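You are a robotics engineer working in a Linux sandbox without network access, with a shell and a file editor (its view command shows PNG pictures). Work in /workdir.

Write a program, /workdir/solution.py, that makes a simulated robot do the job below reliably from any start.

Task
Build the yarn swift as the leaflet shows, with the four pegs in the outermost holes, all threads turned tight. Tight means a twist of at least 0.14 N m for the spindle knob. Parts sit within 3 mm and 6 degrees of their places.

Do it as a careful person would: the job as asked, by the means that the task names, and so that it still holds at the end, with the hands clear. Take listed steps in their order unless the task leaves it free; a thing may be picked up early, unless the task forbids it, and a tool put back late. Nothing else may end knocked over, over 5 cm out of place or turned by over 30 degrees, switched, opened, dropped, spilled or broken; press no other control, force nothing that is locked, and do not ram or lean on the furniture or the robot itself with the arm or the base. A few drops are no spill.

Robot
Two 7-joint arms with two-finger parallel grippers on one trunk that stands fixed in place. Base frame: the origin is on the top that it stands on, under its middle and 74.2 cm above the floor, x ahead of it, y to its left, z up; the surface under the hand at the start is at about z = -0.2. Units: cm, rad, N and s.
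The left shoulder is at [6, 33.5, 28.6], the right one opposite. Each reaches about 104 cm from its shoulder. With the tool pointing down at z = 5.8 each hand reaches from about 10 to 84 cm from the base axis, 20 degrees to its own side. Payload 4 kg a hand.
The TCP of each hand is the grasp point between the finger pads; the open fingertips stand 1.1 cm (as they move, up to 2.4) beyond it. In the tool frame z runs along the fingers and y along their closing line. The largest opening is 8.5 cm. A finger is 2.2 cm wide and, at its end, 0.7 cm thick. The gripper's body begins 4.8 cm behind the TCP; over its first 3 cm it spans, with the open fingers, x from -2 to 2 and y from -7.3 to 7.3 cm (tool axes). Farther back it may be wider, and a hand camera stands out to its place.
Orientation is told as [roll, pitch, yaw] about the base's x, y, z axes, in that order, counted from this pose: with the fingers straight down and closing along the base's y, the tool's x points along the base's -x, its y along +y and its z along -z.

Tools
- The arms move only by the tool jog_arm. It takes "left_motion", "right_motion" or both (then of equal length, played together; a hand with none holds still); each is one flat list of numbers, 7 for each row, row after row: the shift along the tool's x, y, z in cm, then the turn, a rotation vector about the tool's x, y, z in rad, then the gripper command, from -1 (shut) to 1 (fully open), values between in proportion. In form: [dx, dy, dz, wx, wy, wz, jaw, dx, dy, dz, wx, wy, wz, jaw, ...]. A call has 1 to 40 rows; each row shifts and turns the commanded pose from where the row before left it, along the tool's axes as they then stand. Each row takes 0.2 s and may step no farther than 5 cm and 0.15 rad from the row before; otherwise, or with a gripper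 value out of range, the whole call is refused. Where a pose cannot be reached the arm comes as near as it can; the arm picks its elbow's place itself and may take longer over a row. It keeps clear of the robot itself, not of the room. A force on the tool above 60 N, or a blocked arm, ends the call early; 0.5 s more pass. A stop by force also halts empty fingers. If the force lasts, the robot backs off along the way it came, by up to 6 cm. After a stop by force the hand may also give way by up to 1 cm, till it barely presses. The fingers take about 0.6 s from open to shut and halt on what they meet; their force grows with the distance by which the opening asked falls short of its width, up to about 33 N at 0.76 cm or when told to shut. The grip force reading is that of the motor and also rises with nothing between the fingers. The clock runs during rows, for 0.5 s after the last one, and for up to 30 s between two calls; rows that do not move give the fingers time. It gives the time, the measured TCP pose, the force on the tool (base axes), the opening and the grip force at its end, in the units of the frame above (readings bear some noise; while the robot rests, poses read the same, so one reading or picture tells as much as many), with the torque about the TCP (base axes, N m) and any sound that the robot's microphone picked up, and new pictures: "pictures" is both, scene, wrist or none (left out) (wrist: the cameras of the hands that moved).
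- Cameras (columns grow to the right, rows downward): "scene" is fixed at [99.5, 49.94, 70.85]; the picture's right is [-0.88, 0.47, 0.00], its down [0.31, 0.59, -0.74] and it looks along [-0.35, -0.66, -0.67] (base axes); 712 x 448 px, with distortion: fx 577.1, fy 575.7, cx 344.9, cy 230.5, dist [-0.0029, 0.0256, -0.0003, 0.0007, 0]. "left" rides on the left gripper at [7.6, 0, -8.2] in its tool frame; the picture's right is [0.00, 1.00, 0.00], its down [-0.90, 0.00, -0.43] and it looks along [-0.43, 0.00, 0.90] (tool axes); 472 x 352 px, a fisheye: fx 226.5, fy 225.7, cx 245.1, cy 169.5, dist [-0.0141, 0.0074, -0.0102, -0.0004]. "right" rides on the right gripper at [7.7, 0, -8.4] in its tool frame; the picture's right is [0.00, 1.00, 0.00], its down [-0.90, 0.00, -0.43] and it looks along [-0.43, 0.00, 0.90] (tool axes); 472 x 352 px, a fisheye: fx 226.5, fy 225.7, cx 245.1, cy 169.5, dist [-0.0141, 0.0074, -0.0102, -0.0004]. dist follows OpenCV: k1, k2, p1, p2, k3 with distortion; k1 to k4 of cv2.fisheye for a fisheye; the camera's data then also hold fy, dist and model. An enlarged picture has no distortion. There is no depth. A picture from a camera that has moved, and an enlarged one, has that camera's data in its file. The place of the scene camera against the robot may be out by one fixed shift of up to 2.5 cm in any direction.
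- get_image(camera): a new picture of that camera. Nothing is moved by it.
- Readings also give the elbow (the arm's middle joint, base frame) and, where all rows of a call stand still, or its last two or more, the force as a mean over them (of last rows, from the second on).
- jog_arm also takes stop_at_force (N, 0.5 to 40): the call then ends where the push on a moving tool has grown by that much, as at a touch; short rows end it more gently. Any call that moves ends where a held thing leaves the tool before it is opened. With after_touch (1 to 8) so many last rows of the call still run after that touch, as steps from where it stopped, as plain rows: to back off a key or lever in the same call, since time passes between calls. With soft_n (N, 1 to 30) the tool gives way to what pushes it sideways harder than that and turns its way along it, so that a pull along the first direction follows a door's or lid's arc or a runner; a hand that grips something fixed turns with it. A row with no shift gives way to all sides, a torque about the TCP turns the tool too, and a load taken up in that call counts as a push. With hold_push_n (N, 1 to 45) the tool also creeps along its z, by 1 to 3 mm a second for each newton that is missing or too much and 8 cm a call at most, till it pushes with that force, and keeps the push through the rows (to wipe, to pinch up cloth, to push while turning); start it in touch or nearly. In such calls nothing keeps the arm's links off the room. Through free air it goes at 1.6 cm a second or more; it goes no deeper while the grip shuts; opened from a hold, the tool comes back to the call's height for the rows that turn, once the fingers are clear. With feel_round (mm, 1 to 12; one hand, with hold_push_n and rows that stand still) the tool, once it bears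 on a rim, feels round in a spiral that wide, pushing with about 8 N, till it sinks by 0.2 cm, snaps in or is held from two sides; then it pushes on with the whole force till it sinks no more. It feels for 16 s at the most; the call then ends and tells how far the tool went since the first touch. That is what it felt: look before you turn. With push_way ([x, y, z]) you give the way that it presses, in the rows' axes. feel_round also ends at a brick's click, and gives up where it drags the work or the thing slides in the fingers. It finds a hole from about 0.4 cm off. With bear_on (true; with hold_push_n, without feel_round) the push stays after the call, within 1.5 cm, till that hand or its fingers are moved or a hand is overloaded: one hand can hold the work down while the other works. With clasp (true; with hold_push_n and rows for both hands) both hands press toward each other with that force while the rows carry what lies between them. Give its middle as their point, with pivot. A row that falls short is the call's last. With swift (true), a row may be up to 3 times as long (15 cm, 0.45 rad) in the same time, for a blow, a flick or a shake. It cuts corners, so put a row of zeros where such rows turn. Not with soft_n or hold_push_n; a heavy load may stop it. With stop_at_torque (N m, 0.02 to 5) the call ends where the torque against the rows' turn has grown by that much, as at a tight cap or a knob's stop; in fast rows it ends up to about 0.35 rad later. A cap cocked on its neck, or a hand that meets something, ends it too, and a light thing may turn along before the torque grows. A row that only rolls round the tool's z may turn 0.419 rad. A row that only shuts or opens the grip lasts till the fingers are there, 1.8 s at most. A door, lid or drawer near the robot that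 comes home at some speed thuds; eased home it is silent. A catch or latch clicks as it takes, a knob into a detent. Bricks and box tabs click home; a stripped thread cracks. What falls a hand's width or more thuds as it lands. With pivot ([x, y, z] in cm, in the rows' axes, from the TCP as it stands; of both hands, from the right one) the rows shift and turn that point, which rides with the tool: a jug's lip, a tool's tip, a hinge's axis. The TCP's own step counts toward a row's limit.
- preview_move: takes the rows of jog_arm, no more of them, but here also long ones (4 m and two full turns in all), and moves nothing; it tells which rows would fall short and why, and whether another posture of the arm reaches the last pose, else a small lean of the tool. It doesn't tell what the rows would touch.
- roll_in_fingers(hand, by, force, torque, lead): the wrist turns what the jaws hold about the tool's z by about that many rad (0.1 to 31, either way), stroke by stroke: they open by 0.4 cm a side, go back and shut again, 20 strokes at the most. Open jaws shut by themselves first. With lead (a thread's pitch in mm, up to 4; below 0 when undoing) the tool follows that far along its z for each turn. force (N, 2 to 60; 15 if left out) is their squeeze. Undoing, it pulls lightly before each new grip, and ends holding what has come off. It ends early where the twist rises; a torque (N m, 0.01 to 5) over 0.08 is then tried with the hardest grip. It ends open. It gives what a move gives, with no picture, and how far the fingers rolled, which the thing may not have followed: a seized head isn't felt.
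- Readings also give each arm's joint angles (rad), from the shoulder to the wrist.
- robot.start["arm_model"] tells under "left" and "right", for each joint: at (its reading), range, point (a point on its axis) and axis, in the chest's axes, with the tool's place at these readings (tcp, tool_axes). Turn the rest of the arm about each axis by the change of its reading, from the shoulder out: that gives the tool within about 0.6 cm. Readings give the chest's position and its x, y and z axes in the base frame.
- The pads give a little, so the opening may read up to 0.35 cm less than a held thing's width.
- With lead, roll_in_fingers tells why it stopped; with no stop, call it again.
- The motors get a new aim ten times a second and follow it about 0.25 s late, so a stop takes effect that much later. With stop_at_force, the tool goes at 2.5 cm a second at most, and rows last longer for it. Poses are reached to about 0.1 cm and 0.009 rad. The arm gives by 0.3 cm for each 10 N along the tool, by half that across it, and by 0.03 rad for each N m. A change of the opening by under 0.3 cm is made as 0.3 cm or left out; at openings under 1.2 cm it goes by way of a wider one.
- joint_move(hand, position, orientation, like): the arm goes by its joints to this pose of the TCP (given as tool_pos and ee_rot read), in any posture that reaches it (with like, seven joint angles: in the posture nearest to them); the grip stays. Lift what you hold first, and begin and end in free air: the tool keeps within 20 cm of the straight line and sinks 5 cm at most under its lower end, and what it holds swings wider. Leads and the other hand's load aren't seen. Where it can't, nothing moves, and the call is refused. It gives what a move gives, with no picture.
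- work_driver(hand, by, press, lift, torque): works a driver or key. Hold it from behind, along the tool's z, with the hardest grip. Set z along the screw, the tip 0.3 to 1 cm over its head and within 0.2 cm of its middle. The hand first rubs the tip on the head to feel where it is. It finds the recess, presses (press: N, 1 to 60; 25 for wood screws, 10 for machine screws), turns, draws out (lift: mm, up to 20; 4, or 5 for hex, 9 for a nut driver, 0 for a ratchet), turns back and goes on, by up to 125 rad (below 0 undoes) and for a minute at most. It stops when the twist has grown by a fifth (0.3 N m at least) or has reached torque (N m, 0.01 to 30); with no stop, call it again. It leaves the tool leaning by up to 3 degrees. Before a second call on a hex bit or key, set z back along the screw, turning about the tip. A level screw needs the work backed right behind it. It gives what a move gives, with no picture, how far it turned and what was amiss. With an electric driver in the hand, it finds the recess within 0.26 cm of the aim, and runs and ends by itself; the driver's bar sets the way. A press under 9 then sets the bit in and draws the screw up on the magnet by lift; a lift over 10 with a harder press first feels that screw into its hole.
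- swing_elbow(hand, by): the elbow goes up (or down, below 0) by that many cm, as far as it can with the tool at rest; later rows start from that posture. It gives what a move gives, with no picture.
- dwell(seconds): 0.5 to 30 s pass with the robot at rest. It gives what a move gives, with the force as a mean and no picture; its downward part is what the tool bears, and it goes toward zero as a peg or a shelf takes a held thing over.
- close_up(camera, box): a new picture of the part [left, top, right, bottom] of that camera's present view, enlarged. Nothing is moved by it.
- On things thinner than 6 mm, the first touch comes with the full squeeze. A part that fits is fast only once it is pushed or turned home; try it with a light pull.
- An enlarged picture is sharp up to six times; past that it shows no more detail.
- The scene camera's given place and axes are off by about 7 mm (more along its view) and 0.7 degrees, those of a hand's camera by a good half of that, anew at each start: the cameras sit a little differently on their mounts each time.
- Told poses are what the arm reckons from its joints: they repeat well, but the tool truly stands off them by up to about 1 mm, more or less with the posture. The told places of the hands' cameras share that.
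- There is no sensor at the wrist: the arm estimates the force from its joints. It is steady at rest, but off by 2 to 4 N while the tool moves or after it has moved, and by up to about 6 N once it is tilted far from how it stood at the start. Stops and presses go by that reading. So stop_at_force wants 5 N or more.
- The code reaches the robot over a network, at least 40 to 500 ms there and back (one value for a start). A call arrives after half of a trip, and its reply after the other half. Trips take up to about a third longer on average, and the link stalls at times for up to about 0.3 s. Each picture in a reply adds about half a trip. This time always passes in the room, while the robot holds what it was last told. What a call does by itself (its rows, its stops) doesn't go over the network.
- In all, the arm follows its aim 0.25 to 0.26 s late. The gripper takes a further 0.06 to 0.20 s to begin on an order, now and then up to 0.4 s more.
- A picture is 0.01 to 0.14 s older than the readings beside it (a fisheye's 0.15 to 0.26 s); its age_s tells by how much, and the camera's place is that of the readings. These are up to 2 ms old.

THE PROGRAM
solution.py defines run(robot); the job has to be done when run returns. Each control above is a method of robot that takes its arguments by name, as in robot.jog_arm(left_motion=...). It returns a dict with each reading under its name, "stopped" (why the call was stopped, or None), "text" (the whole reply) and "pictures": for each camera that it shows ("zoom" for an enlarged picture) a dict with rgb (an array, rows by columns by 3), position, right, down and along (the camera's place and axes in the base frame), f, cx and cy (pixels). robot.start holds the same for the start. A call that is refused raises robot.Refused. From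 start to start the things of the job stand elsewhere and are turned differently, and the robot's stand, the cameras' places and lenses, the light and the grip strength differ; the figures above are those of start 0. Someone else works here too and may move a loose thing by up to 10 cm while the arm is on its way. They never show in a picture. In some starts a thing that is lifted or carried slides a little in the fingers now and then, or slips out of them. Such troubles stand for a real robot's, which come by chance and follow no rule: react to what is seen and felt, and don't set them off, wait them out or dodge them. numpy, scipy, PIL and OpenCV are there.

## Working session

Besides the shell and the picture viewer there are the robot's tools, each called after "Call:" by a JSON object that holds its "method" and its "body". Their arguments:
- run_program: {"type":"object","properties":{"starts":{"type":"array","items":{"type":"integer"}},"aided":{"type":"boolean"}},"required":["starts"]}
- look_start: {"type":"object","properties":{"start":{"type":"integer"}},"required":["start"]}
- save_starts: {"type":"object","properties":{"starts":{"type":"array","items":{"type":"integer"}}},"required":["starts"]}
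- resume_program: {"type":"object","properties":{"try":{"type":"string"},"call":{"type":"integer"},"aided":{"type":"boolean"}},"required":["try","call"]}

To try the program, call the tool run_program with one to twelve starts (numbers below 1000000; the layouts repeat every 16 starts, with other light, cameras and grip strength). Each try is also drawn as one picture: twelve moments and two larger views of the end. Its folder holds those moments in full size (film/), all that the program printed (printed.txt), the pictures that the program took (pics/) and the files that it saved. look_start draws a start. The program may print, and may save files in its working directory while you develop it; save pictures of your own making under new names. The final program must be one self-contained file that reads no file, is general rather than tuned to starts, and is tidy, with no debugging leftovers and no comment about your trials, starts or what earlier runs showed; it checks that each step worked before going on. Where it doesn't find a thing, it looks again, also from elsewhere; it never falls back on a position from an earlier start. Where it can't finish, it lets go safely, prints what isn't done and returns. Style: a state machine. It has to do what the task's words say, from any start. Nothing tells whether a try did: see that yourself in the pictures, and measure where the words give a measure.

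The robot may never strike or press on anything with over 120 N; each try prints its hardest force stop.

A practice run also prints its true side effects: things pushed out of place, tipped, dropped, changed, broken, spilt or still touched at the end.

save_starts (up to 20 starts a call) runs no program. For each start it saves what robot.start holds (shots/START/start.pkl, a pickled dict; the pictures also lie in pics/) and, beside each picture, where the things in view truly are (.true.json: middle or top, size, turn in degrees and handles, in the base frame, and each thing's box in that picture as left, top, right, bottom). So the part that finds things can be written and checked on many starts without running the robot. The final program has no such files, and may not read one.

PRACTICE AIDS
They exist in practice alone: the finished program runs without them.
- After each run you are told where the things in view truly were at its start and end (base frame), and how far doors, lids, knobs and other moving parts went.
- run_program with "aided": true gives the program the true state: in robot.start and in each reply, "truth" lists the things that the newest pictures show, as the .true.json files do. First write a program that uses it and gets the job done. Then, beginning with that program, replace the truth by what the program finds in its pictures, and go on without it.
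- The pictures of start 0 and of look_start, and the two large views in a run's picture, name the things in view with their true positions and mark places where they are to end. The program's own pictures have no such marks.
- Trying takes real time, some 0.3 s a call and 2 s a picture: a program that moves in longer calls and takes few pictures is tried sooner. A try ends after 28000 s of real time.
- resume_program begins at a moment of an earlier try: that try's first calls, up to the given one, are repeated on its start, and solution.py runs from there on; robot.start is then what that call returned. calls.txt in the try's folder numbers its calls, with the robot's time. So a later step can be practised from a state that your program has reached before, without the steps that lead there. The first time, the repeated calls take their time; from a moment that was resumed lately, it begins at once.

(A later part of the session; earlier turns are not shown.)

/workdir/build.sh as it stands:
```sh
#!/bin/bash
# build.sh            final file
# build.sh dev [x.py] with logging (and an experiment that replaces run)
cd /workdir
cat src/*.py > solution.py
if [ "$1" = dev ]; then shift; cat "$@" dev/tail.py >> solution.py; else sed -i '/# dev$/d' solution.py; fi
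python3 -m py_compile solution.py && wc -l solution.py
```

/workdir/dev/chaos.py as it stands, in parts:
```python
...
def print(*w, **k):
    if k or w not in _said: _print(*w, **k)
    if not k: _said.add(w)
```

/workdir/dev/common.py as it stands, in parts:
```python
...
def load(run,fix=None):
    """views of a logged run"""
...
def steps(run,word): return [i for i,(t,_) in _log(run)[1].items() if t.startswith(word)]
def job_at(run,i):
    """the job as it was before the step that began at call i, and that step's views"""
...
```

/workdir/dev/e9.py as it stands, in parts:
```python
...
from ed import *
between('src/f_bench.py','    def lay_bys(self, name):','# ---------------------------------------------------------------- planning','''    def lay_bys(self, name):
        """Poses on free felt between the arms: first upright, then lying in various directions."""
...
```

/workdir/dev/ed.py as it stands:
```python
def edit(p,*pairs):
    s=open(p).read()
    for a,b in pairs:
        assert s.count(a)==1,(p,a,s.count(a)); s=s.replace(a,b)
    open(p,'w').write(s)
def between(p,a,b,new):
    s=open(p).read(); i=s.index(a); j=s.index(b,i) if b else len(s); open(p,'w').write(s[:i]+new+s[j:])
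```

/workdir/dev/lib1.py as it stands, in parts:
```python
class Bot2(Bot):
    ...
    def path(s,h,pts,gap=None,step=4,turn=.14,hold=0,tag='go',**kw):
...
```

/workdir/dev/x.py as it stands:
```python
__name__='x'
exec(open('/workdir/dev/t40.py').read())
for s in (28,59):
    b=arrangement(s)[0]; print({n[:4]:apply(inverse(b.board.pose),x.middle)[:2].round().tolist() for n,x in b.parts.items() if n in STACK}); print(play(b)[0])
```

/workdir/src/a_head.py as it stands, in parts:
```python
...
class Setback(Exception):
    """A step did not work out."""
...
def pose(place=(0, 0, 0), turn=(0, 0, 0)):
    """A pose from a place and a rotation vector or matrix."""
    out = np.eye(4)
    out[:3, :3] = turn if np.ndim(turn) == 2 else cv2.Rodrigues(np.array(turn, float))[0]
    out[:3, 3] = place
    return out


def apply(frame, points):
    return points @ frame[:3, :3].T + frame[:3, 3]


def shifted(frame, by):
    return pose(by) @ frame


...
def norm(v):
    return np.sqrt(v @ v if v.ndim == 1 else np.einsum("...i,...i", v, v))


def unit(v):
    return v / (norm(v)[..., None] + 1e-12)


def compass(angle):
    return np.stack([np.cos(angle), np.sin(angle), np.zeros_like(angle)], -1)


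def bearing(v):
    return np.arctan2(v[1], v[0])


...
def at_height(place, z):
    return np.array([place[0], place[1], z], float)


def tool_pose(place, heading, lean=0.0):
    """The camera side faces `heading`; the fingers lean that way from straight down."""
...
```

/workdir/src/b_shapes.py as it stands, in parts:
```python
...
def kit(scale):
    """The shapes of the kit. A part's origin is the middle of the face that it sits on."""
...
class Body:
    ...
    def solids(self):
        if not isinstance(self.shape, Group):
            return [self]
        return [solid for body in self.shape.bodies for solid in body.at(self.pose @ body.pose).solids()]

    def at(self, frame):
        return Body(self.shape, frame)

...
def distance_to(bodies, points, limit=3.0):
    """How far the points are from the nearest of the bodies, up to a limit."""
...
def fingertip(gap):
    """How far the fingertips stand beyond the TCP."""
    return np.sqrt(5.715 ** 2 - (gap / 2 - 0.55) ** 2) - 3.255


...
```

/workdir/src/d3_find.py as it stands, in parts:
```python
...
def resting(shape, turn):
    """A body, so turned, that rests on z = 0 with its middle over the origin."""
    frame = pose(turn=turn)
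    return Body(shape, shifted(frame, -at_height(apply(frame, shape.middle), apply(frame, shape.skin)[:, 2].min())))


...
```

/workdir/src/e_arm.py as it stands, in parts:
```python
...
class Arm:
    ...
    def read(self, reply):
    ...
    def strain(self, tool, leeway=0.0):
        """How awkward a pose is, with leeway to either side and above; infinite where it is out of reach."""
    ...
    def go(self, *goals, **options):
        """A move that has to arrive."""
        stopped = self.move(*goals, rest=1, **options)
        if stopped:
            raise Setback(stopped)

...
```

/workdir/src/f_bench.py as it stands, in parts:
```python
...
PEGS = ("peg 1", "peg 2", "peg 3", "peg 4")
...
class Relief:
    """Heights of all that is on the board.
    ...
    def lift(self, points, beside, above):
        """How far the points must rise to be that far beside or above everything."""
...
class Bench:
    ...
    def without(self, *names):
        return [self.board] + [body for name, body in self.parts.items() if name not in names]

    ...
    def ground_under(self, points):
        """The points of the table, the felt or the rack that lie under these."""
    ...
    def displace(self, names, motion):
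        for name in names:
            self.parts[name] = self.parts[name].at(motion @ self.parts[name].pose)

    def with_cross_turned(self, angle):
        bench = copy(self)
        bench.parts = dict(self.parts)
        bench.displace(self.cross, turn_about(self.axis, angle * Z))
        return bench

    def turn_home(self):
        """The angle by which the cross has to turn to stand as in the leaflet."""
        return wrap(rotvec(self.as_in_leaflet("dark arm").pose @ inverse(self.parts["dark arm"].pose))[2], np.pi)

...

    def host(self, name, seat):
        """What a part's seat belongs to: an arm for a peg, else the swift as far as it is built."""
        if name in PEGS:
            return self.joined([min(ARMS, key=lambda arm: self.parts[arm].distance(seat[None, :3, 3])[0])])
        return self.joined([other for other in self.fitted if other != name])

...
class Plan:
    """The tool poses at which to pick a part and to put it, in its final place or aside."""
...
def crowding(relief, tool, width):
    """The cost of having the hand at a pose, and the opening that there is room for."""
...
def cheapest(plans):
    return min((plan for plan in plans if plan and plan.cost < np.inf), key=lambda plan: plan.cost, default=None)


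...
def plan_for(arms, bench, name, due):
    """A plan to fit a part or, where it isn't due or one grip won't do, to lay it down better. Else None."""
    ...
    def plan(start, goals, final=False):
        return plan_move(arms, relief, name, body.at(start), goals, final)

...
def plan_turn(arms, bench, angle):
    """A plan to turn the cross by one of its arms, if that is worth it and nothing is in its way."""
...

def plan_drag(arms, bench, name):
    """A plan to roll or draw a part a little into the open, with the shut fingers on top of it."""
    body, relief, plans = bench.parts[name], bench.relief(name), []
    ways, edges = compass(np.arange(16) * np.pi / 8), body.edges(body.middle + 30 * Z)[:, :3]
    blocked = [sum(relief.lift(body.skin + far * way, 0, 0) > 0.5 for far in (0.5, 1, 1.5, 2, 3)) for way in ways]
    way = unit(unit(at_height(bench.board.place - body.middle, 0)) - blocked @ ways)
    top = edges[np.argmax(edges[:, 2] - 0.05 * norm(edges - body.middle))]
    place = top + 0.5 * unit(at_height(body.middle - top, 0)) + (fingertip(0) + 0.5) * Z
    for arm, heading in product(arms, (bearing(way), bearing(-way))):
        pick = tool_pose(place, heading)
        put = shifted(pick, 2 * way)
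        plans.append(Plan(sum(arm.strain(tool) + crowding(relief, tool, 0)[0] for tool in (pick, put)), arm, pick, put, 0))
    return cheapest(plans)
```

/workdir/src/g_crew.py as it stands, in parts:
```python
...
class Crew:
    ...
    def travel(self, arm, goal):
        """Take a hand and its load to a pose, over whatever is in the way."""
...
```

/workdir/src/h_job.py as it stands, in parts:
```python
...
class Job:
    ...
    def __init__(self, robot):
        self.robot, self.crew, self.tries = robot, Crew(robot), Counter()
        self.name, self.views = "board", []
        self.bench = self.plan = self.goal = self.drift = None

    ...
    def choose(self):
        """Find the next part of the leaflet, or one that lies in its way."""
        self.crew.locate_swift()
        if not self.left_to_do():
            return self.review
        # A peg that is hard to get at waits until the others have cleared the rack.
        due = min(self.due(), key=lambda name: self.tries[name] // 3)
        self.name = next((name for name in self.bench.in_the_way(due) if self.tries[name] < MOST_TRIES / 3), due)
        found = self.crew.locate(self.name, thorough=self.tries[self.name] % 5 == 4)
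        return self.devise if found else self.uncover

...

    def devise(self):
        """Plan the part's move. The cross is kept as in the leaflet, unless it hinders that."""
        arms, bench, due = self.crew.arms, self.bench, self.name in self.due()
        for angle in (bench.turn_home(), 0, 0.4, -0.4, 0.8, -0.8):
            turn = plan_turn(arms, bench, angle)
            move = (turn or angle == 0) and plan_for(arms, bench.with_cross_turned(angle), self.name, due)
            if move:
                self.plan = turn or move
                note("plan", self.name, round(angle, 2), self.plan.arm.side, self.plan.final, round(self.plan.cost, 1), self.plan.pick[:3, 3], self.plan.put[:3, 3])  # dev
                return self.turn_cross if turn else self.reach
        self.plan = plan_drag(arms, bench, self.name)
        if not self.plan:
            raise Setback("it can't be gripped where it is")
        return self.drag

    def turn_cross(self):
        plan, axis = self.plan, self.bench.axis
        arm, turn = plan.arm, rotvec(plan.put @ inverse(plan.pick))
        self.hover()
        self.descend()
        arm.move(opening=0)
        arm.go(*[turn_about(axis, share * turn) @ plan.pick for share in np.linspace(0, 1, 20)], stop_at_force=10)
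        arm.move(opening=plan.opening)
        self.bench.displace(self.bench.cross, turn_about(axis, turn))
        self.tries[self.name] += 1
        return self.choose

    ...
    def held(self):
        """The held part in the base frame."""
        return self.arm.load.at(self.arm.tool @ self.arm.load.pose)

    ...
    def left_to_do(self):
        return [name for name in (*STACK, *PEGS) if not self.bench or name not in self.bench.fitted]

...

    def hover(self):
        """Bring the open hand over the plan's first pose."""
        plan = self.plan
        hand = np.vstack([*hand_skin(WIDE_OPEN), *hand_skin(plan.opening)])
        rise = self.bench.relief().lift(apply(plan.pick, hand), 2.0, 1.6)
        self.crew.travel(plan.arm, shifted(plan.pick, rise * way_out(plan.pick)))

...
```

```bash
cd /workdir && python3 - <<'E'
import sys; sys.path.insert(0,'dev')
from ed import edit
s=open('src/f_bench.py').read(); i=s.index('def plan_drag')
open('src/f_bench.py','w').write(s[:i]+'''def plan_drag(arms, bench, name):
    """A plan to roll or draw a part a little into the open, with the shut fingers on top of it."""
    body, relief, way, plans = bench.parts[name], bench.relief(name), bench.way_into_open(name), []
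    edges = body.edges(body.middle + 30 * Z)[:, :3]
    to_end = body.shape.half.max() * body.pose[:3, np.argmax(body.shape.half)]
    for arm, end, angle in product(arms, (0, 1, -1), np.arange(8) * np.pi / 4):
        top = edges[np.argmax(edges[:, 2] - 0.05 * norm(edges - body.middle - end * to_end))]
        place = top + 0.5 * unit(at_height(body.middle - top, 0)) + (fingertip(0) + 0.5) * Z
        pick = tool_pose(place, bearing(way) + angle)
        put = shifted(pick, 2 * way)
        cost = sum(arm.strain(tool) + crowding(relief, tool, 0)[0] for tool in (pick, put))
        plans.append(Plan(cost + abs(end) + 4 * abs(np.sin(angle)), arm, pick, put, 0))
    return cheapest(plans)


''')
edit('src/f_bench.py',('''    def host(self, name, seat):
''','''    def way_into_open(self, name):
        """The direction away from what a part lies against, and out from between the feet or onto the felt."""
        body, ways = self.parts[name], compass(np.arange(16) * np.pi / 8)
        relief = Relief(self.board, self.without(name, *self.cross), (99, 99))
        blocked = [sum(relief.lift(body.skin + far * way, 0, 0) > 0.5 for far in (0.5, 1, 1.5, 2, 3)) for way in ways]
        outward, inward = at_height(body.middle - self.axis, 0), at_height(self.board.place - body.middle, 0)
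        between_feet = norm(outward) < self.kit["cross foot"].half[0]
        return unit((20 * unit(outward) if between_feet else unit(inward)) - blocked @ ways)

    def host(self, name, seat):
'''))
s=open('src/h_job.py').read(); i=s.index('    def devise(self):'); k=s.index('    def turn_cross(self):')
open('src/h_job.py','w').write(s[:i]+'''    def devise(self):
        """Plan the part's move. A peg that can't be gripped waits until the others have cleared the rack."""
        arms, name, due = self.crew.arms, self.name, self.due()
        state = self.arrange(self.reach, lambda bench: plan_for(arms, bench, name, name in due), self.bench.turn_home())
        if not state and name in PEGS and set(due) - self.put_off - {name}:
            self.put_off.add(name)
            return self.choose
        state = state or self.arrange(self.drag, lambda bench: plan_drag(arms, bench, name))
        if not state:
            raise Setback("it can't be gripped where it is")
        return state

'''+s[k:])
edit('src/h_job.py',("""        # A peg that is hard to get at waits until the others have cleared the rack.
        due = min(self.due(), key=lambda name: self.tries[name] // 3)
""","""        due = min(self.due(), key=lambda name: (name in self.put_off, self.tries[name] // 6))
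"""),
('''        self.name, self.views = "board", []
''','''        self.name, self.views, self.put_off = "board", [], set()
'''),
('''    def hover(self):
''','''    def arrange(self, state, planner, *best_turn):
        """Plan for a state. Returns it, or the turning of the cross if that has to come first, or None."""
        for angle in (*best_turn, 0, 0.4, -0.4, 0.8, -0.8, 0.6, -0.6, 1.0, -1.0):
            turn = plan_turn(self.crew.arms, self.bench, angle)
            move = (turn or angle == 0) and planner(self.bench.with_cross_turned(angle))
            if move:
                self.plan = turn or move
                note("plan", self.name, round(angle, 2), self.plan.arm.side, self.plan.final, round(self.plan.cost, 1), self.plan.pick[:3, 3], self.plan.put[:3, 3])  # dev
                return self.turn_cross if turn else state
        return None

    def hover(self):
'''))
E
cat > dev/t66.py <<'E'
exec(open('/workdir/dev/common.py').read())
def note(*w): pass
rng=np.random.default_rng(int(sys.argv[1]))
def play(j):
    b=j.bench; seq=''
    while j.left_to_do() and max(j.tries.values(),default=0)<14:
        n=j.name=min(j.due(), key=lambda name: (name in j.put_off, j.tries[name] // 6))
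        try: s=j.devise().__name__
        except Setback: return seq+' STUCK '+str(np.round(apply(inverse(b.board.pose),b.parts[n].middle),1))
        p=j.plan; M=p.put@inverse(p.pick); seq+=s[0].upper() if s=='reach' and p.final else s[0]
        if s=='choose': continue
        if s=='turn_cross': b.displace(b.cross,M)
        elif s=='drag':
            for k in range(8):
                r=b.parts[n].at(shifted(b.parts[n].pose,M[:3,3]/10))
                if distance_to([x for m,x in b.parts.items() if m!=n]+[b.board.solids()[1]],r.skin+.1*Z).min()<-.03: break
                b.parts[n]=r
        else: b.displace([n],M)
        if s=='reach' and p.final: b.fitted.append(n)
        else: j.tries[n]+=1
    return seq+(' OUT' if j.left_to_do() else ' ok home %.2f'%b.turn_home())
CASES={'1':[('054_start408',1,7.2,-9,-58),('054_start408',2,18.7,6.8,-74),('054_start408',2,9.2,7.6,-103),('054_start402',2,8.2,-7.1,-115),('054_start402',2,21.5,5.8,33),('048_start75',2,28,2.4,-67),('048_start75',3,28.5,-.1,-101),('054_start408',3,26.6,8.2,-151)],
 '2':[('054_start407',1,24.7,6.3,55),('036_start105',2,10.2,10.3,-55),('054_start321',1,19.9,-7.2,-78),('054_start407',2,29.5,.7,-109),('036_start105',3,27.6,.9,153),('036_start105',1,27.2,5.2,54),('054_start402',1,14.4,17.4,3),('054_start321',1,1.1,-9.7,-51)]}
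for run,k,x,y,a in CASES[sys.argv[1]]:
    i=steps(run,f'reach peg {k}')[0]; j,_=job_at(run,i); b=j.bench; body=b.parts[j.name]; t=time.time()
    r=resting(body.shape,(b.board.pose@pose(turn=np.radians(a+90)*Z)@pose(turn=np.pi/2*X))[:3,:3]); b.parts[j.name]=r.at(shifted(r.pose,b.ground_under(apply(b.board.pose,np.array([x,y,0.])))))
    print(run[9:],k,x,y,a,play(j),round(time.time()-t),flush=True)
E
export OMP_NUM_THREADS=1 OPENBLAS_NUM_THREADS=1; timeout 570 python3 dev/t66.py 1 > /tmp/a.txt 2>&1 & timeout 570 python3 dev/t66.py 2 > /tmp/b.txt 2>&1; wait; cat /tmp/a.txt /tmp/b.txt
```

```text
408 1 7.2 -9 -58 cRRRtddtrR ok home 0.81 47
408 2 18.7 6.8 -74 cRRtddtrtrR ok home 0.00 35
408 2 9.2 7.6 -103 cRRtdtrtrR ok home 0.00 30
402 2 8.2 -7.1 -115 cRRtdtrtR ok home 0.00 17
402 2 21.5 5.8 33 cRRtdtR ok home -0.77 3
75 2 28 2.4 -67 cRRdR ok home -0.00 11
75 3 28.5 -0.1 -101 cRdrR ok home -0.00 18
408 3 26.6 8.2 -151 trtRR ok home 0.00 11
407 1 24.7 6.3 55 tRtRRR ok home 0.00 7
105 2 10.2 10.3 -55 cRRtddrR ok home -0.76 55
321 1 19.9 -7.2 -78 cRRRtdtrR ok home -0.78 21
407 2 29.5 0.7 -109 cRRrR ok home -0.01 11
105 3 27.6 0.9 153 cRdtrR ok home -0.36 51
105 1 27.2 5.2 54 trRtRRR ok home 0.00 20
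402 1 14.4 17.4 3 cRRRdrR ok home 0.03 20
321 1 1.1 -9.7 -51 trtRRRR ok home 0.00 11
```

```bash
cd /workdir && rm -rf bak/src_055; cp -r src bak/src_055
cat > dev/x9.py <<'E'

class Job(Job):
    dropped = False
    def align(self):
        if self.name != 'peg 2' or self.dropped: return super().align()
        self.dropped = True; b = self.bench; arm = self.arm
        k = int(abs(self.robot.start['left_tool_pos'][0]) * 100) % 4
        x, y, z = [(30.5, 1, 3), (20, 3.5, 10), (29.5, -2, 4), (8, -4, 10)][k]
        goal = pose(apply(b.board.pose, np.array([x, y, z]) * b.scale), (pose(turn=0.3 * b.board.pose[:3, 0]) @ self.held.pose)[:3, :3])
        self.crew.travel(arm, goal @ inverse(arm.load.pose)); arm.move(opening=5); arm.go(shifted(arm.aim, 8 * Z)); arm.move(opening=0)
        raise Setback(f'let go on purpose {k}')
E
./build.sh dev; export OMP_NUM_THREADS=1 OPENBLAS_NUM_THREADS=1; timeout 550 python3 dev/mock.py 9 > /tmp/m0.txt 2>&1 & sleep 20; ./build.sh dev dev/x9.py; timeout 530 python3 dev/mock.py 10 > /tmp/m13.txt 2>&1; wait; grep -v touch /tmp/m0.txt | tail -4; grep -v touch /tmp/m13.txt | tail -8
```

```text
2135 solution.py
2146 solution.py
  MOCK 227 laid collar 0.1 0.0
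The swift is built.
real 177 cpu 173 calls 489 from 1899
9 t 829 off: {}
  MOCK 1 WRIST STOP left
  MOCK 354 laid knob -0.1 0.0
  MOCK 704 laid peg 2 7.8 1.6
peg 2: let go on purpose 1
peg 2: it is nowhere in sight
The swift is built.
real 287 cpu 281 calls 583 from 1919
10 t 958 off: {}
```

Call:
{"method": "run_program", "body": {"starts": [409,410,411,418,420,421], "aided": true}}

```text
start 409: the program ran to its end; ended at 1942 s after 758 calls; force stops 0; side effects: wj swift peg2 on the floor; picture: runs/055_start409/film.png
truly, at the start (base frame, cm): cross foot middle [80.2, -20.7, 1.8], turned -56.0 degrees; spacer bush middle [65.9, -17.2, 2.2], turned 13.0 degrees; dark swift arm middle [60.0, -23.3, 1.8], turned 135.0 degrees; pale swift arm middle [54.9, -28.5, 1.8], turned 135.0 degrees; nylon collar middle [55.9, 1.1, 1.3], turned -45.0 degrees; yarn peg middle [30.7, 26.6, 6.7], turned 135.0 degrees; yarn peg middle [25.9, 21.7, 6.7], turned 135.0 degrees; yarn peg middle [21.1, 16.8, 6.7], turned 135.0 degrees; yarn peg middle [16.2, 12.0, 6.7], turned 135.0 degrees; spindle knob middle [52.0, -7.6, 1.9], turned 18.0 degrees; swift base middle [38.9, 4.0, 5.3], turned 135.0 degrees; yarn swift leaflet middle [36.3, -39.8, 12.5], turned 130.0 degrees; yarn swift project board middle [49.3, -6.4, 1.3], turned 135.0 degrees
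truly, at the end (base frame, cm): cross foot middle [39.0, 3.7, 1.8], turned -135.0 degrees; spacer bush middle [39.0, 3.7, 4.1], turned 84.0 degrees; dark swift arm middle [39.0, 3.7, 6.5], turned 178.0 degrees; pale swift arm middle [39.0, 3.7, 6.5], turned -93.0 degrees; nylon collar middle [39.0, 3.7, 7.9], turned -47.0 degrees; yarn peg middle [39.8, 21.3, 11.4], turned -2.0 degrees; yarn peg middle [38.2, -13.9, 11.3], turned 118.0 degrees; yarn peg middle [64.8, 9.8, -72.7], turned -168.0 degrees; yarn peg middle [56.6, 3.0, 11.4], turned 148.0 degrees; spindle knob middle [39.0, 3.7, 9.7], turned -110.0 degrees; yarn swift leaflet middle [36.3, -39.8, 12.5], turned 130.0 degrees; yarn swift project board middle [49.3, -6.4, 1.3], turned 135.0 degrees; purple band t-shirt middle [78.4, -61.5, 4.2], its own corners (two of the hem, then the upper outer ends) [[87.7, -52.2, 0.3], [79.6, -63.7, 0.0], [77.0, -45.5, -0.1], [88.6, -60.4, -0.1]], the middle of its top edge [67.3, -68.5, 0.3], 13% lying open
peg 2: let go on purpose 3
peg 2: it is nowhere in sight
peg 2: it is nowhere in sight
peg 2: it is nowhere in sight
peg 2: it is nowhere in sight
peg 2: it is nowhere in sight
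peg 2: it is nowhere in sight
peg 2: it is nowhere in sight
Not done: peg 2
real 3081 cpu 624 calls 758 from 2277

start 410: the program ran to its end; ended at 1259 s after 581 calls; force stops 0; side effects: none; picture: runs/055_start410/film.png
truly, at the start (base frame, cm): cross foot middle [67.4, -26.7, 1.2], turned 87.0 degrees; spacer bush middle [70.0, -3.7, 1.6], turned -48.0 degrees; dark swift arm middle [51.7, -17.7, 1.2], turned 89.0 degrees; pale swift arm middle [46.2, -20.3, 1.2], turned 87.0 degrees; nylon collar middle [61.5, -21.0, 0.7], turned -95.0 degrees; yarn peg middle [70.1, 32.0, 5.9], turned 87.0 degrees; yarn peg middle [63.6, 32.3, 5.9], turned 87.0 degrees; yarn peg middle [57.1, 32.7, 5.9], turned 87.0 degrees; yarn peg middle [50.5, 33.0, 5.9], turned 87.0 degrees; spindle knob middle [61.1, -30.0, 1.3], turned -79.0 degrees; yarn swift leaflet middle [27.9, -21.3, 11.6], turned 92.0 degrees; swift base middle [59.2, 11.8, 4.5], turned 87.0 degrees; yarn swift project board middle [58.4, -2.3, 0.7], turned 87.0 degrees; duster middle [43.9, 54.6, 0.8], its own corners [[49.5, 52.2, 0.5], [49.4, 60.4, -0.6], [35.5, 48.4, -0.6], [40.3, 41.0, -0.5]], 32% lying open
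truly, at the end (base frame, cm): cross foot middle [59.6, 11.6, 1.2], turned 176.0 degrees; spacer bush middle [59.7, 11.6, 3.4], turned 28.0 degrees; dark swift arm middle [59.6, 11.6, 5.7], turned -49.0 degrees; pale swift arm middle [59.7, 11.6, 5.6], turned -140.0 degrees; nylon collar middle [59.6, 11.6, 7.1], turned -69.0 degrees; yarn peg middle [72.5, 22.5, 10.3], turned 85.0 degrees; yarn peg middle [46.9, 0.7, 10.3], turned -29.0 degrees; yarn peg middle [48.7, 24.4, 10.3], turned -170.0 degrees; yarn peg middle [70.6, -1.1, 10.3], turned 101.0 degrees; spindle knob middle [59.6, 11.6, 8.7], turned 31.0 degrees; purple band t-shirt middle [36.7, -60.7, 3.7], its own corners (two of the hem, then the upper outer ends) [[49.7, -61.4, -0.3], [35.8, -63.1, -0.5], [47.6, -49.0, -0.6], [44.2, -67.5, -0.6]], the middle of its top edge [24.0, -57.1, -0.2], 13% lying open; duster middle [43.9, 54.6, 0.8], its own corners [[49.5, 52.2, 0.5], [49.4, 60.4, -0.6], [35.5, 48.4, -0.6], [40.3, 41.0, -0.5]], 32% lying open; yarn swift leaflet middle [27.9, -21.3, 11.6], turned 92.0 degrees
peg 2: let go on purpose 1
The swift is built.
real 1912 cpu 231 calls 581 from 2243

start 411: the program ran to its end; ended at 2196 s after 854 calls; force stops 0; side effects: wj amp knob tipped; wj swift peg2 on the floor; wj amp knob on the floor; picture: runs/055_start411/film.png
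truly, at the start (base frame, cm): cross foot middle [69.0, -27.5, 1.1], turned 95.0 degrees; spacer bush middle [63.3, -25.4, 1.5], turned 112.0 degrees; dark swift arm middle [50.7, -5.9, 1.1], turned -84.0 degrees; pale swift arm middle [46.4, -24.3, 1.1], turned 95.0 degrees; nylon collar middle [72.8, -15.0, 0.7], turned 158.0 degrees; yarn peg middle [62.8, 32.7, 6.0], turned 95.0 degrees; yarn peg middle [56.1, 32.1, 6.0], turned 95.0 degrees; yarn peg middle [49.4, 31.4, 6.0], turned 95.0 degrees; yarn peg middle [42.7, 30.8, 6.0], turned 95.0 degrees; spindle knob middle [61.3, -15.5, 1.2], turned 126.0 degrees; yarn swift leaflet middle [25.9, -23.8, 12.3], turned 103.0 degrees; swift base middle [54.8, 10.4, 4.6], turned 95.0 degrees; yarn swift project board middle [56.1, -4.0, 0.7], turned 95.0 degrees
truly, at the end (base frame, cm): cross foot middle [55.1, 10.5, 1.1], turned 3.0 degrees; spacer bush middle [55.1, 10.5, 3.5], turned 96.0 degrees; dark swift arm middle [55.1, 10.6, 5.8], turned -41.0 degrees; pale swift arm middle [55.1, 10.6, 5.8], turned 49.0 degrees; nylon collar middle [55.1, 10.6, 7.2], turned 174.0 degrees; yarn peg middle [66.6, 23.6, 10.6], turned 108.0 degrees; yarn peg middle [43.6, -2.5, 10.6], turned -31.0 degrees; yarn peg middle [68.1, -0.9, 10.6], turned 19.0 degrees; spindle knob middle [55.1, 10.5, 8.9], turned 102.0 degrees; yarn swift leaflet middle [25.9, -23.8, 12.3], turned 103.0 degrees; duster middle [33.3, 50.0, 0.7], its own corners [[39.3, 48.5, 0.4], [37.9, 56.6, -0.7], [25.9, 42.7, -0.7], [31.8, 36.1, -0.5]], 32% lying open; purple band t-shirt middle [43.3, -65.0, 3.6], its own corners (two of the hem, then the upper outer ends) [[56.3, -63.8, -0.3], [42.8, -67.5, -0.6], [52.4, -51.8, -0.7], [51.8, -70.6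, -0.7]], the middle of its top edge [30.3, -63.3, -0.3], 13% lying open; yarn swift project board middle [56.2, -3.9, 0.7], turned 95.0 degrees
peg 2: let go on purpose 3
peg 2: it is nowhere in sight
peg 2: it is nowhere in sight
peg 2: it is nowhere in sight
peg 2: it is nowhere in sight
peg 2: it is nowhere in sight
peg 2: it is nowhere in sight
peg 2: it is nowhere in sight
Not done: peg 2
real 2967 cpu 725 calls 854 from 2264

start 418: the program ran to its end; ended at 1374 s after 588 calls; force stops 0; side effects: none; picture: runs/055_start418/film.png
truly, at the start (base frame, cm): cross foot middle [67.6, -18.8, 1.1], turned 92.0 degrees; spacer bush middle [53.0, -23.0, 1.4], turned 92.0 degrees; dark swift arm middle [53.4, 5.9, 1.1], turned 85.0 degrees; pale swift arm middle [46.0, -12.6, 1.1], turned 85.0 degrees; nylon collar middle [64.6, 7.2, 0.6], turned 50.0 degrees; yarn peg middle [71.4, 39.5, 5.8], turned 85.0 degrees; yarn peg middle [64.8, 40.0, 5.8], turned 85.0 degrees; yarn peg middle [58.3, 40.5, 5.8], turned 85.0 degrees; yarn peg middle [51.7, 41.1, 5.8], turned 85.0 degrees; spindle knob middle [59.2, -13.2, 1.2], turned -66.0 degrees; yarn swift leaflet middle [22.7, -3.9, 12.0], turned 77.0 degrees; swift base middle [59.9, 19.4, 4.4], turned 85.0 degrees; duster middle [45.6, 62.4, 0.7], its own corners [[51.2, 59.9, 0.4], [51.3, 68.1, -0.8], [37.1, 56.5, -0.8], [41.7, 48.9, -0.6]], 32% lying open; yarn swift project board middle [58.8, 5.3, 0.6], turned 85.0 degrees
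truly, at the end (base frame, cm): cross foot middle [60.0, 19.3, 1.1], turned -3.0 degrees; spacer bush middle [60.0, 19.3, 3.3], turned 156.0 degrees; dark swift arm middle [60.0, 19.2, 5.6], turned 131.0 degrees; pale swift arm middle [60.0, 19.3, 5.6], turned -139.0 degrees; nylon collar middle [60.0, 19.3, 7.0], turned 52.0 degrees; yarn peg middle [48.9, 32.1, 10.3], turned 115.0 degrees; yarn peg middle [71.1, 6.4, 10.3], turned 41.0 degrees; yarn peg middle [72.9, 30.4, 10.3], turned 60.0 degrees; yarn peg middle [47.1, 8.2, 10.3], turned 56.0 degrees; spindle knob middle [60.0, 19.3, 8.7], turned 165.0 degrees; purple band t-shirt middle [35.5, -52.6, 3.5], its own corners (two of the hem, then the upper outer ends) [[48.6, -53.7, -0.4], [34.6, -55.0, -0.7], [46.8, -41.2, -0.7], [42.9, -59.6, -0.7]], the middle of its top edge [23.0, -48.7, -0.3], 13% lying open; duster middle [45.6, 62.4, 0.7], its own corners [[51.2, 59.9, 0.4], [51.3, 68.1, -0.8], [37.1, 56.5, -0.8], [41.7, 48.9, -0.6]], 32% lying open
peg 2: let go on purpose 1
The swift is built.
real 1976 cpu 248 calls 588 from 2251

start 420: the program ran to its end; ended at 1396 s after 654 calls; force stops 0; side effects: none; picture: runs/055_start420/film.png
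truly, at the start (base frame, cm): cross foot middle [68.9, -16.8, 1.6], turned 95.0 degrees; spacer bush middle [61.1, 1.6, 2.0], turned 68.0 degrees; dark swift arm middle [53.7, -12.8, 1.6], turned 95.0 degrees; pale swift arm middle [46.6, -13.4, 1.6], turned 95.0 degrees; nylon collar middle [69.7, 2.6, 1.1], turned 1.0 degrees; yarn peg middle [63.3, 42.9, 6.4], turned 95.0 degrees; yarn peg middle [56.7, 42.4, 6.4], turned 95.0 degrees; yarn peg middle [50.0, 41.8, 6.4], turned 95.0 degrees; yarn peg middle [43.3, 41.2, 6.4], turned 95.0 degrees; spindle knob middle [61.6, -24.9, 1.7], turned 113.0 degrees; purple band t-shirt middle [43.0, -54.2, 4.0], its own corners (two of the hem, then the upper outer ends) [[56.0, -53.2, 0.1], [42.4, -56.8, -0.2], [52.2, -41.2, -0.2], [51.4, -60.0, -0.2]], the middle of its top edge [30.0, -52.5, 0.2], 13% lying open; swift base middle [55.2, 20.9, 5.0], turned 95.0 degrees; folded purple t-shirt middle [61.4, -83.3, 2.6], turned 96.0 degrees; folded purple t-shirt middle [60.7, -82.7, 0.6], turned 94.0 degrees; yarn swift project board middle [56.4, 6.6, 1.1], turned 95.0 degrees
truly, at the end (base frame, cm): cross foot middle [55.2, 20.7, 1.6], turned 5.0 degrees; spacer bush middle [55.2, 20.7, 3.9], turned -8.0 degrees; dark swift arm middle [55.1, 20.7, 6.2], turned 138.0 degrees; pale swift arm middle [55.1, 20.7, 6.2], turned -131.0 degrees; yarn peg middle [66.5, 33.6, 10.9], turned 109.0 degrees; yarn peg middle [43.8, 7.8, 10.9], turned 49.0 degrees; yarn peg middle [42.4, 32.4, 10.9], turned 48.0 degrees; yarn peg middle [67.8, 9.1, 11.0], turned 108.0 degrees; spindle knob middle [55.2, 20.7, 9.3], turned 37.0 degrees; purple band t-shirt middle [43.0, -54.2, 4.0], its own corners (two of the hem, then the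 upper outer ends) [[56.0, -53.2, 0.1], [42.4, -56.8, -0.2], [52.2, -41.2, -0.2], [51.4, -60.0, -0.2]], the middle of its top edge [30.0, -52.5, 0.2], 13% lying open; duster middle [34.0, 60.9, 1.2], its own corners [[40.0, 59.3, 0.9], [38.7, 67.4, -0.3], [26.6, 53.6, -0.3], [32.4, 46.9, -0.1]], 32% lying open
peg 2: let go on purpose 2
The swift is built.
real 2074 cpu 310 calls 654 from 2251

start 421: the program ran to its end; ended at 1499 s after 675 calls; force stops 0; side effects: none; picture: runs/055_start421/film.png
truly, at the start (base frame, cm): cross foot middle [69.6, -15.5, 1.4], turned 90.0 degrees; spacer bush middle [70.4, 7.1, 1.8], turned -141.0 degrees; dark swift arm middle [54.5, -10.1, 1.4], turned 90.0 degrees; pale swift arm middle [47.2, -10.1, 1.4], turned 90.0 degrees; nylon collar middle [64.2, 1.9, 0.9], turned -111.0 degrees; yarn peg middle [69.2, 45.6, 6.3], turned 90.0 degrees; yarn peg middle [62.4, 45.6, 6.3], turned 90.0 degrees; yarn peg middle [55.6, 45.6, 6.3], turned 90.0 degrees; yarn peg middle [48.7, 45.6, 6.3], turned 90.0 degrees; spindle knob middle [74.4, -1.9, 1.5], turned 146.0 degrees; yarn swift leaflet middle [23.0, -2.9, 12.8], turned 79.0 degrees; swift base middle [58.9, 24.0, 4.9], turned 90.0 degrees; yarn swift project board middle [58.9, 9.3, 0.9], turned 90.0 degrees; duster middle [41.4, 65.3, 0.9], its own corners [[47.2, 63.3, 0.7], [46.6, 71.4, -0.5], [33.3, 58.8, -0.5], [38.5, 51.6, -0.3]], 32% lying open
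truly, at the end (base frame, cm): cross foot middle [59.1, 23.9, 1.4], turned 0.0 degrees; spacer bush middle [59.0, 23.9, 3.7], turned 146.0 degrees; dark swift arm middle [59.1, 24.0, 6.1], turned 135.0 degrees; pale swift arm middle [59.1, 24.0, 6.0], turned -134.0 degrees; nylon collar middle [59.1, 24.0, 7.5], turned -94.0 degrees; yarn peg middle [46.7, 36.5, 10.9], turned 45.0 degrees; yarn peg middle [71.4, 11.5, 10.9], turned 89.0 degrees; yarn peg middle [71.3, 36.5, 10.9], turned -167.0 degrees; yarn peg middle [46.8, 11.4, 10.9], turned 46.0 degrees; spindle knob middle [59.1, 23.9, 9.3], turned 146.0 degrees; yarn swift project board middle [58.9, 9.3, 0.9], turned 90.0 degrees; swift base middle [59.1, 23.9, 4.9], turned 91.0 degrees; purple band t-shirt middle [40.2, -50.1, 3.8], its own corners (two of the hem, then the upper outer ends) [[53.3, -50.2, -0.1], [39.5, -52.6, -0.4], [50.6, -37.9, -0.5], [48.2, -56.6, -0.5]], the middle of its top edge [27.4, -47.2, -0.1], 13% lying open
peg 2: let go on purpose 2
peg 2: it isn't in the fingers
peg 2: it is no longer where it was
cross: the arm fell short
cross: the arm fell short
cross: the arm fell short
cross: the arm fell short
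cross: the arm fell short
cross: the arm fell short
cross: the arm fell short
cross: the arm fell short
cross: the arm fell short
cross: the arm fell short
cross: the arm fell short
cross: the arm fell short
cross: the arm fell short
cross: the arm fell short
Not done: the last check
real 2240 cpu 385 calls 675 from 2287
```

```bash
cd /workdir && ./build.sh && wc -l solution.py src/*.py && ls runs | tail -20 && tail -60 runs/055_start421/notes.txt
```

```text
2078 solution.py
  2078 solution.py
    99 src/a_head.py
   280 src/b_shapes.py
    97 src/c_view.py
    65 src/d1_calib.py
    92 src/d2_fit.py
   196 src/d3_find.py
   197 src/e_arm.py
   413 src/f_bench.py
   186 src/g_crew.py
   480 src/h_job.py
  4183 total
052_start404
052_start405
052_start406
052_start412
052_start413
052_start414
052_start415
053_start402
054_start321
054_start402
054_start407
054_start408
054_start409
054_start410
055_start409
055_start410
055_start411
055_start418
055_start420
055_start421
swift dark arm [59.004 24.085  0.343] 0.0 0.45
swift base [58.981 24.023  0.308] -0.1 0.46
inspect peg 2 [56.782 -0.434  1.367] 0.4 -> [56.839 -0.352  1.309] 1.59 0.46
== 616 devise peg 2
plan peg 2 0 left True 3.1 [56.138 -1.04   3.331] [69.12  37.075 11.944]
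== 616 reach peg 2
reach [0.318 0.15  0.   ] 0.38
== 619 grip peg 2
== 623 align peg 2
load [-0.029  0.015 -0.24 ] [-0.    -0.005 -0.   ] 0.63
load [-0.023  0.033 -0.249] [-0.001 -0.005 -0.   ] 0.62
load [-0.028  0.021 -0.244] [-0.    -0.005  0.   ] 0.61
host [ 0.237  0.035 -0.347] [ 0.     0.    -0.001] 0.68
== 627 enter peg 2
enter depth 0.93 [ 0.043 -0.008] [-3.8  0.8  1.1]
load [-0.022 -0.006  0.006] [0. 0. 0.] 0.64
net depth 1.0
== 631 lower peg 2
lower [ 0.043  0.002 -0.008] [-4.   0.2  0.7]
== 633 check peg 2
elbow left 23.2 [38.98  8.3  37.38] [33.202 29.449 60.488] [-0.134  0.005 -0.079]
host [ 0.315  0.117 -0.07 ] [ 0.     0.    -0.003] 0.57
check [-0.026 -0.068 -0.058] 1.0 0.37
== 639 choose peg 2
elbow left 29.8 [20.29 13.8  63.21] [21.496 29.748 67.571] [0.056 0.002 0.025]
elbow left 10.5 [20.51  3.6  54.91] [24.702 25.238 65.47 ] [ 0.029 -0.012 -0.007]
swift dark arm [59.166 24.067  0.437] -1.0 0.35
swift base [59.213 23.985  0.316] -0.1 0.45
== 645 review peg 2
elbow left 13.2 [ 4.39  4.29 59.3 ] [15.954 23.558 68.367] [ 0.03  -0.002  0.038]
elbow left 10.8 [32.88 16.22 56.2 ] [29.818 33.366 63.269] [-0.    -0.01   0.006]
elbow left 23.7 [39.29  8.71 37.2 ] [33.535 29.539 60.211] [-0.01  0.    0.04]
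elbow left 24.0 [27.61  6.4  53.  ] [30.513 24.232 61.64 ] [-0.004  0.027  0.097]
SETBACK the arm fell short
== 660 recover cross
SETBACK the arm fell short
== 661 recover cross
SETBACK the arm fell short
== 662 recover cross
SETBACK the arm fell short
== 663 recover cross
SETBACK the arm fell short
== 664 recover cross
SETBACK the arm fell short
== 665 recover cross
SETBACK the arm fell short
== 666 recover cross
SETBACK the arm fell short
== 667 recover cross
SETBACK the arm fell short
== 668 recover cross
SETBACK the arm fell short
== 669 recover cross
SETBACK the arm fell short
== 670 recover cross
SETBACK the arm fell short
== 671 recover cross
SETBACK the arm fell short
== 672 recover cross
SETBACK the arm fell short
```

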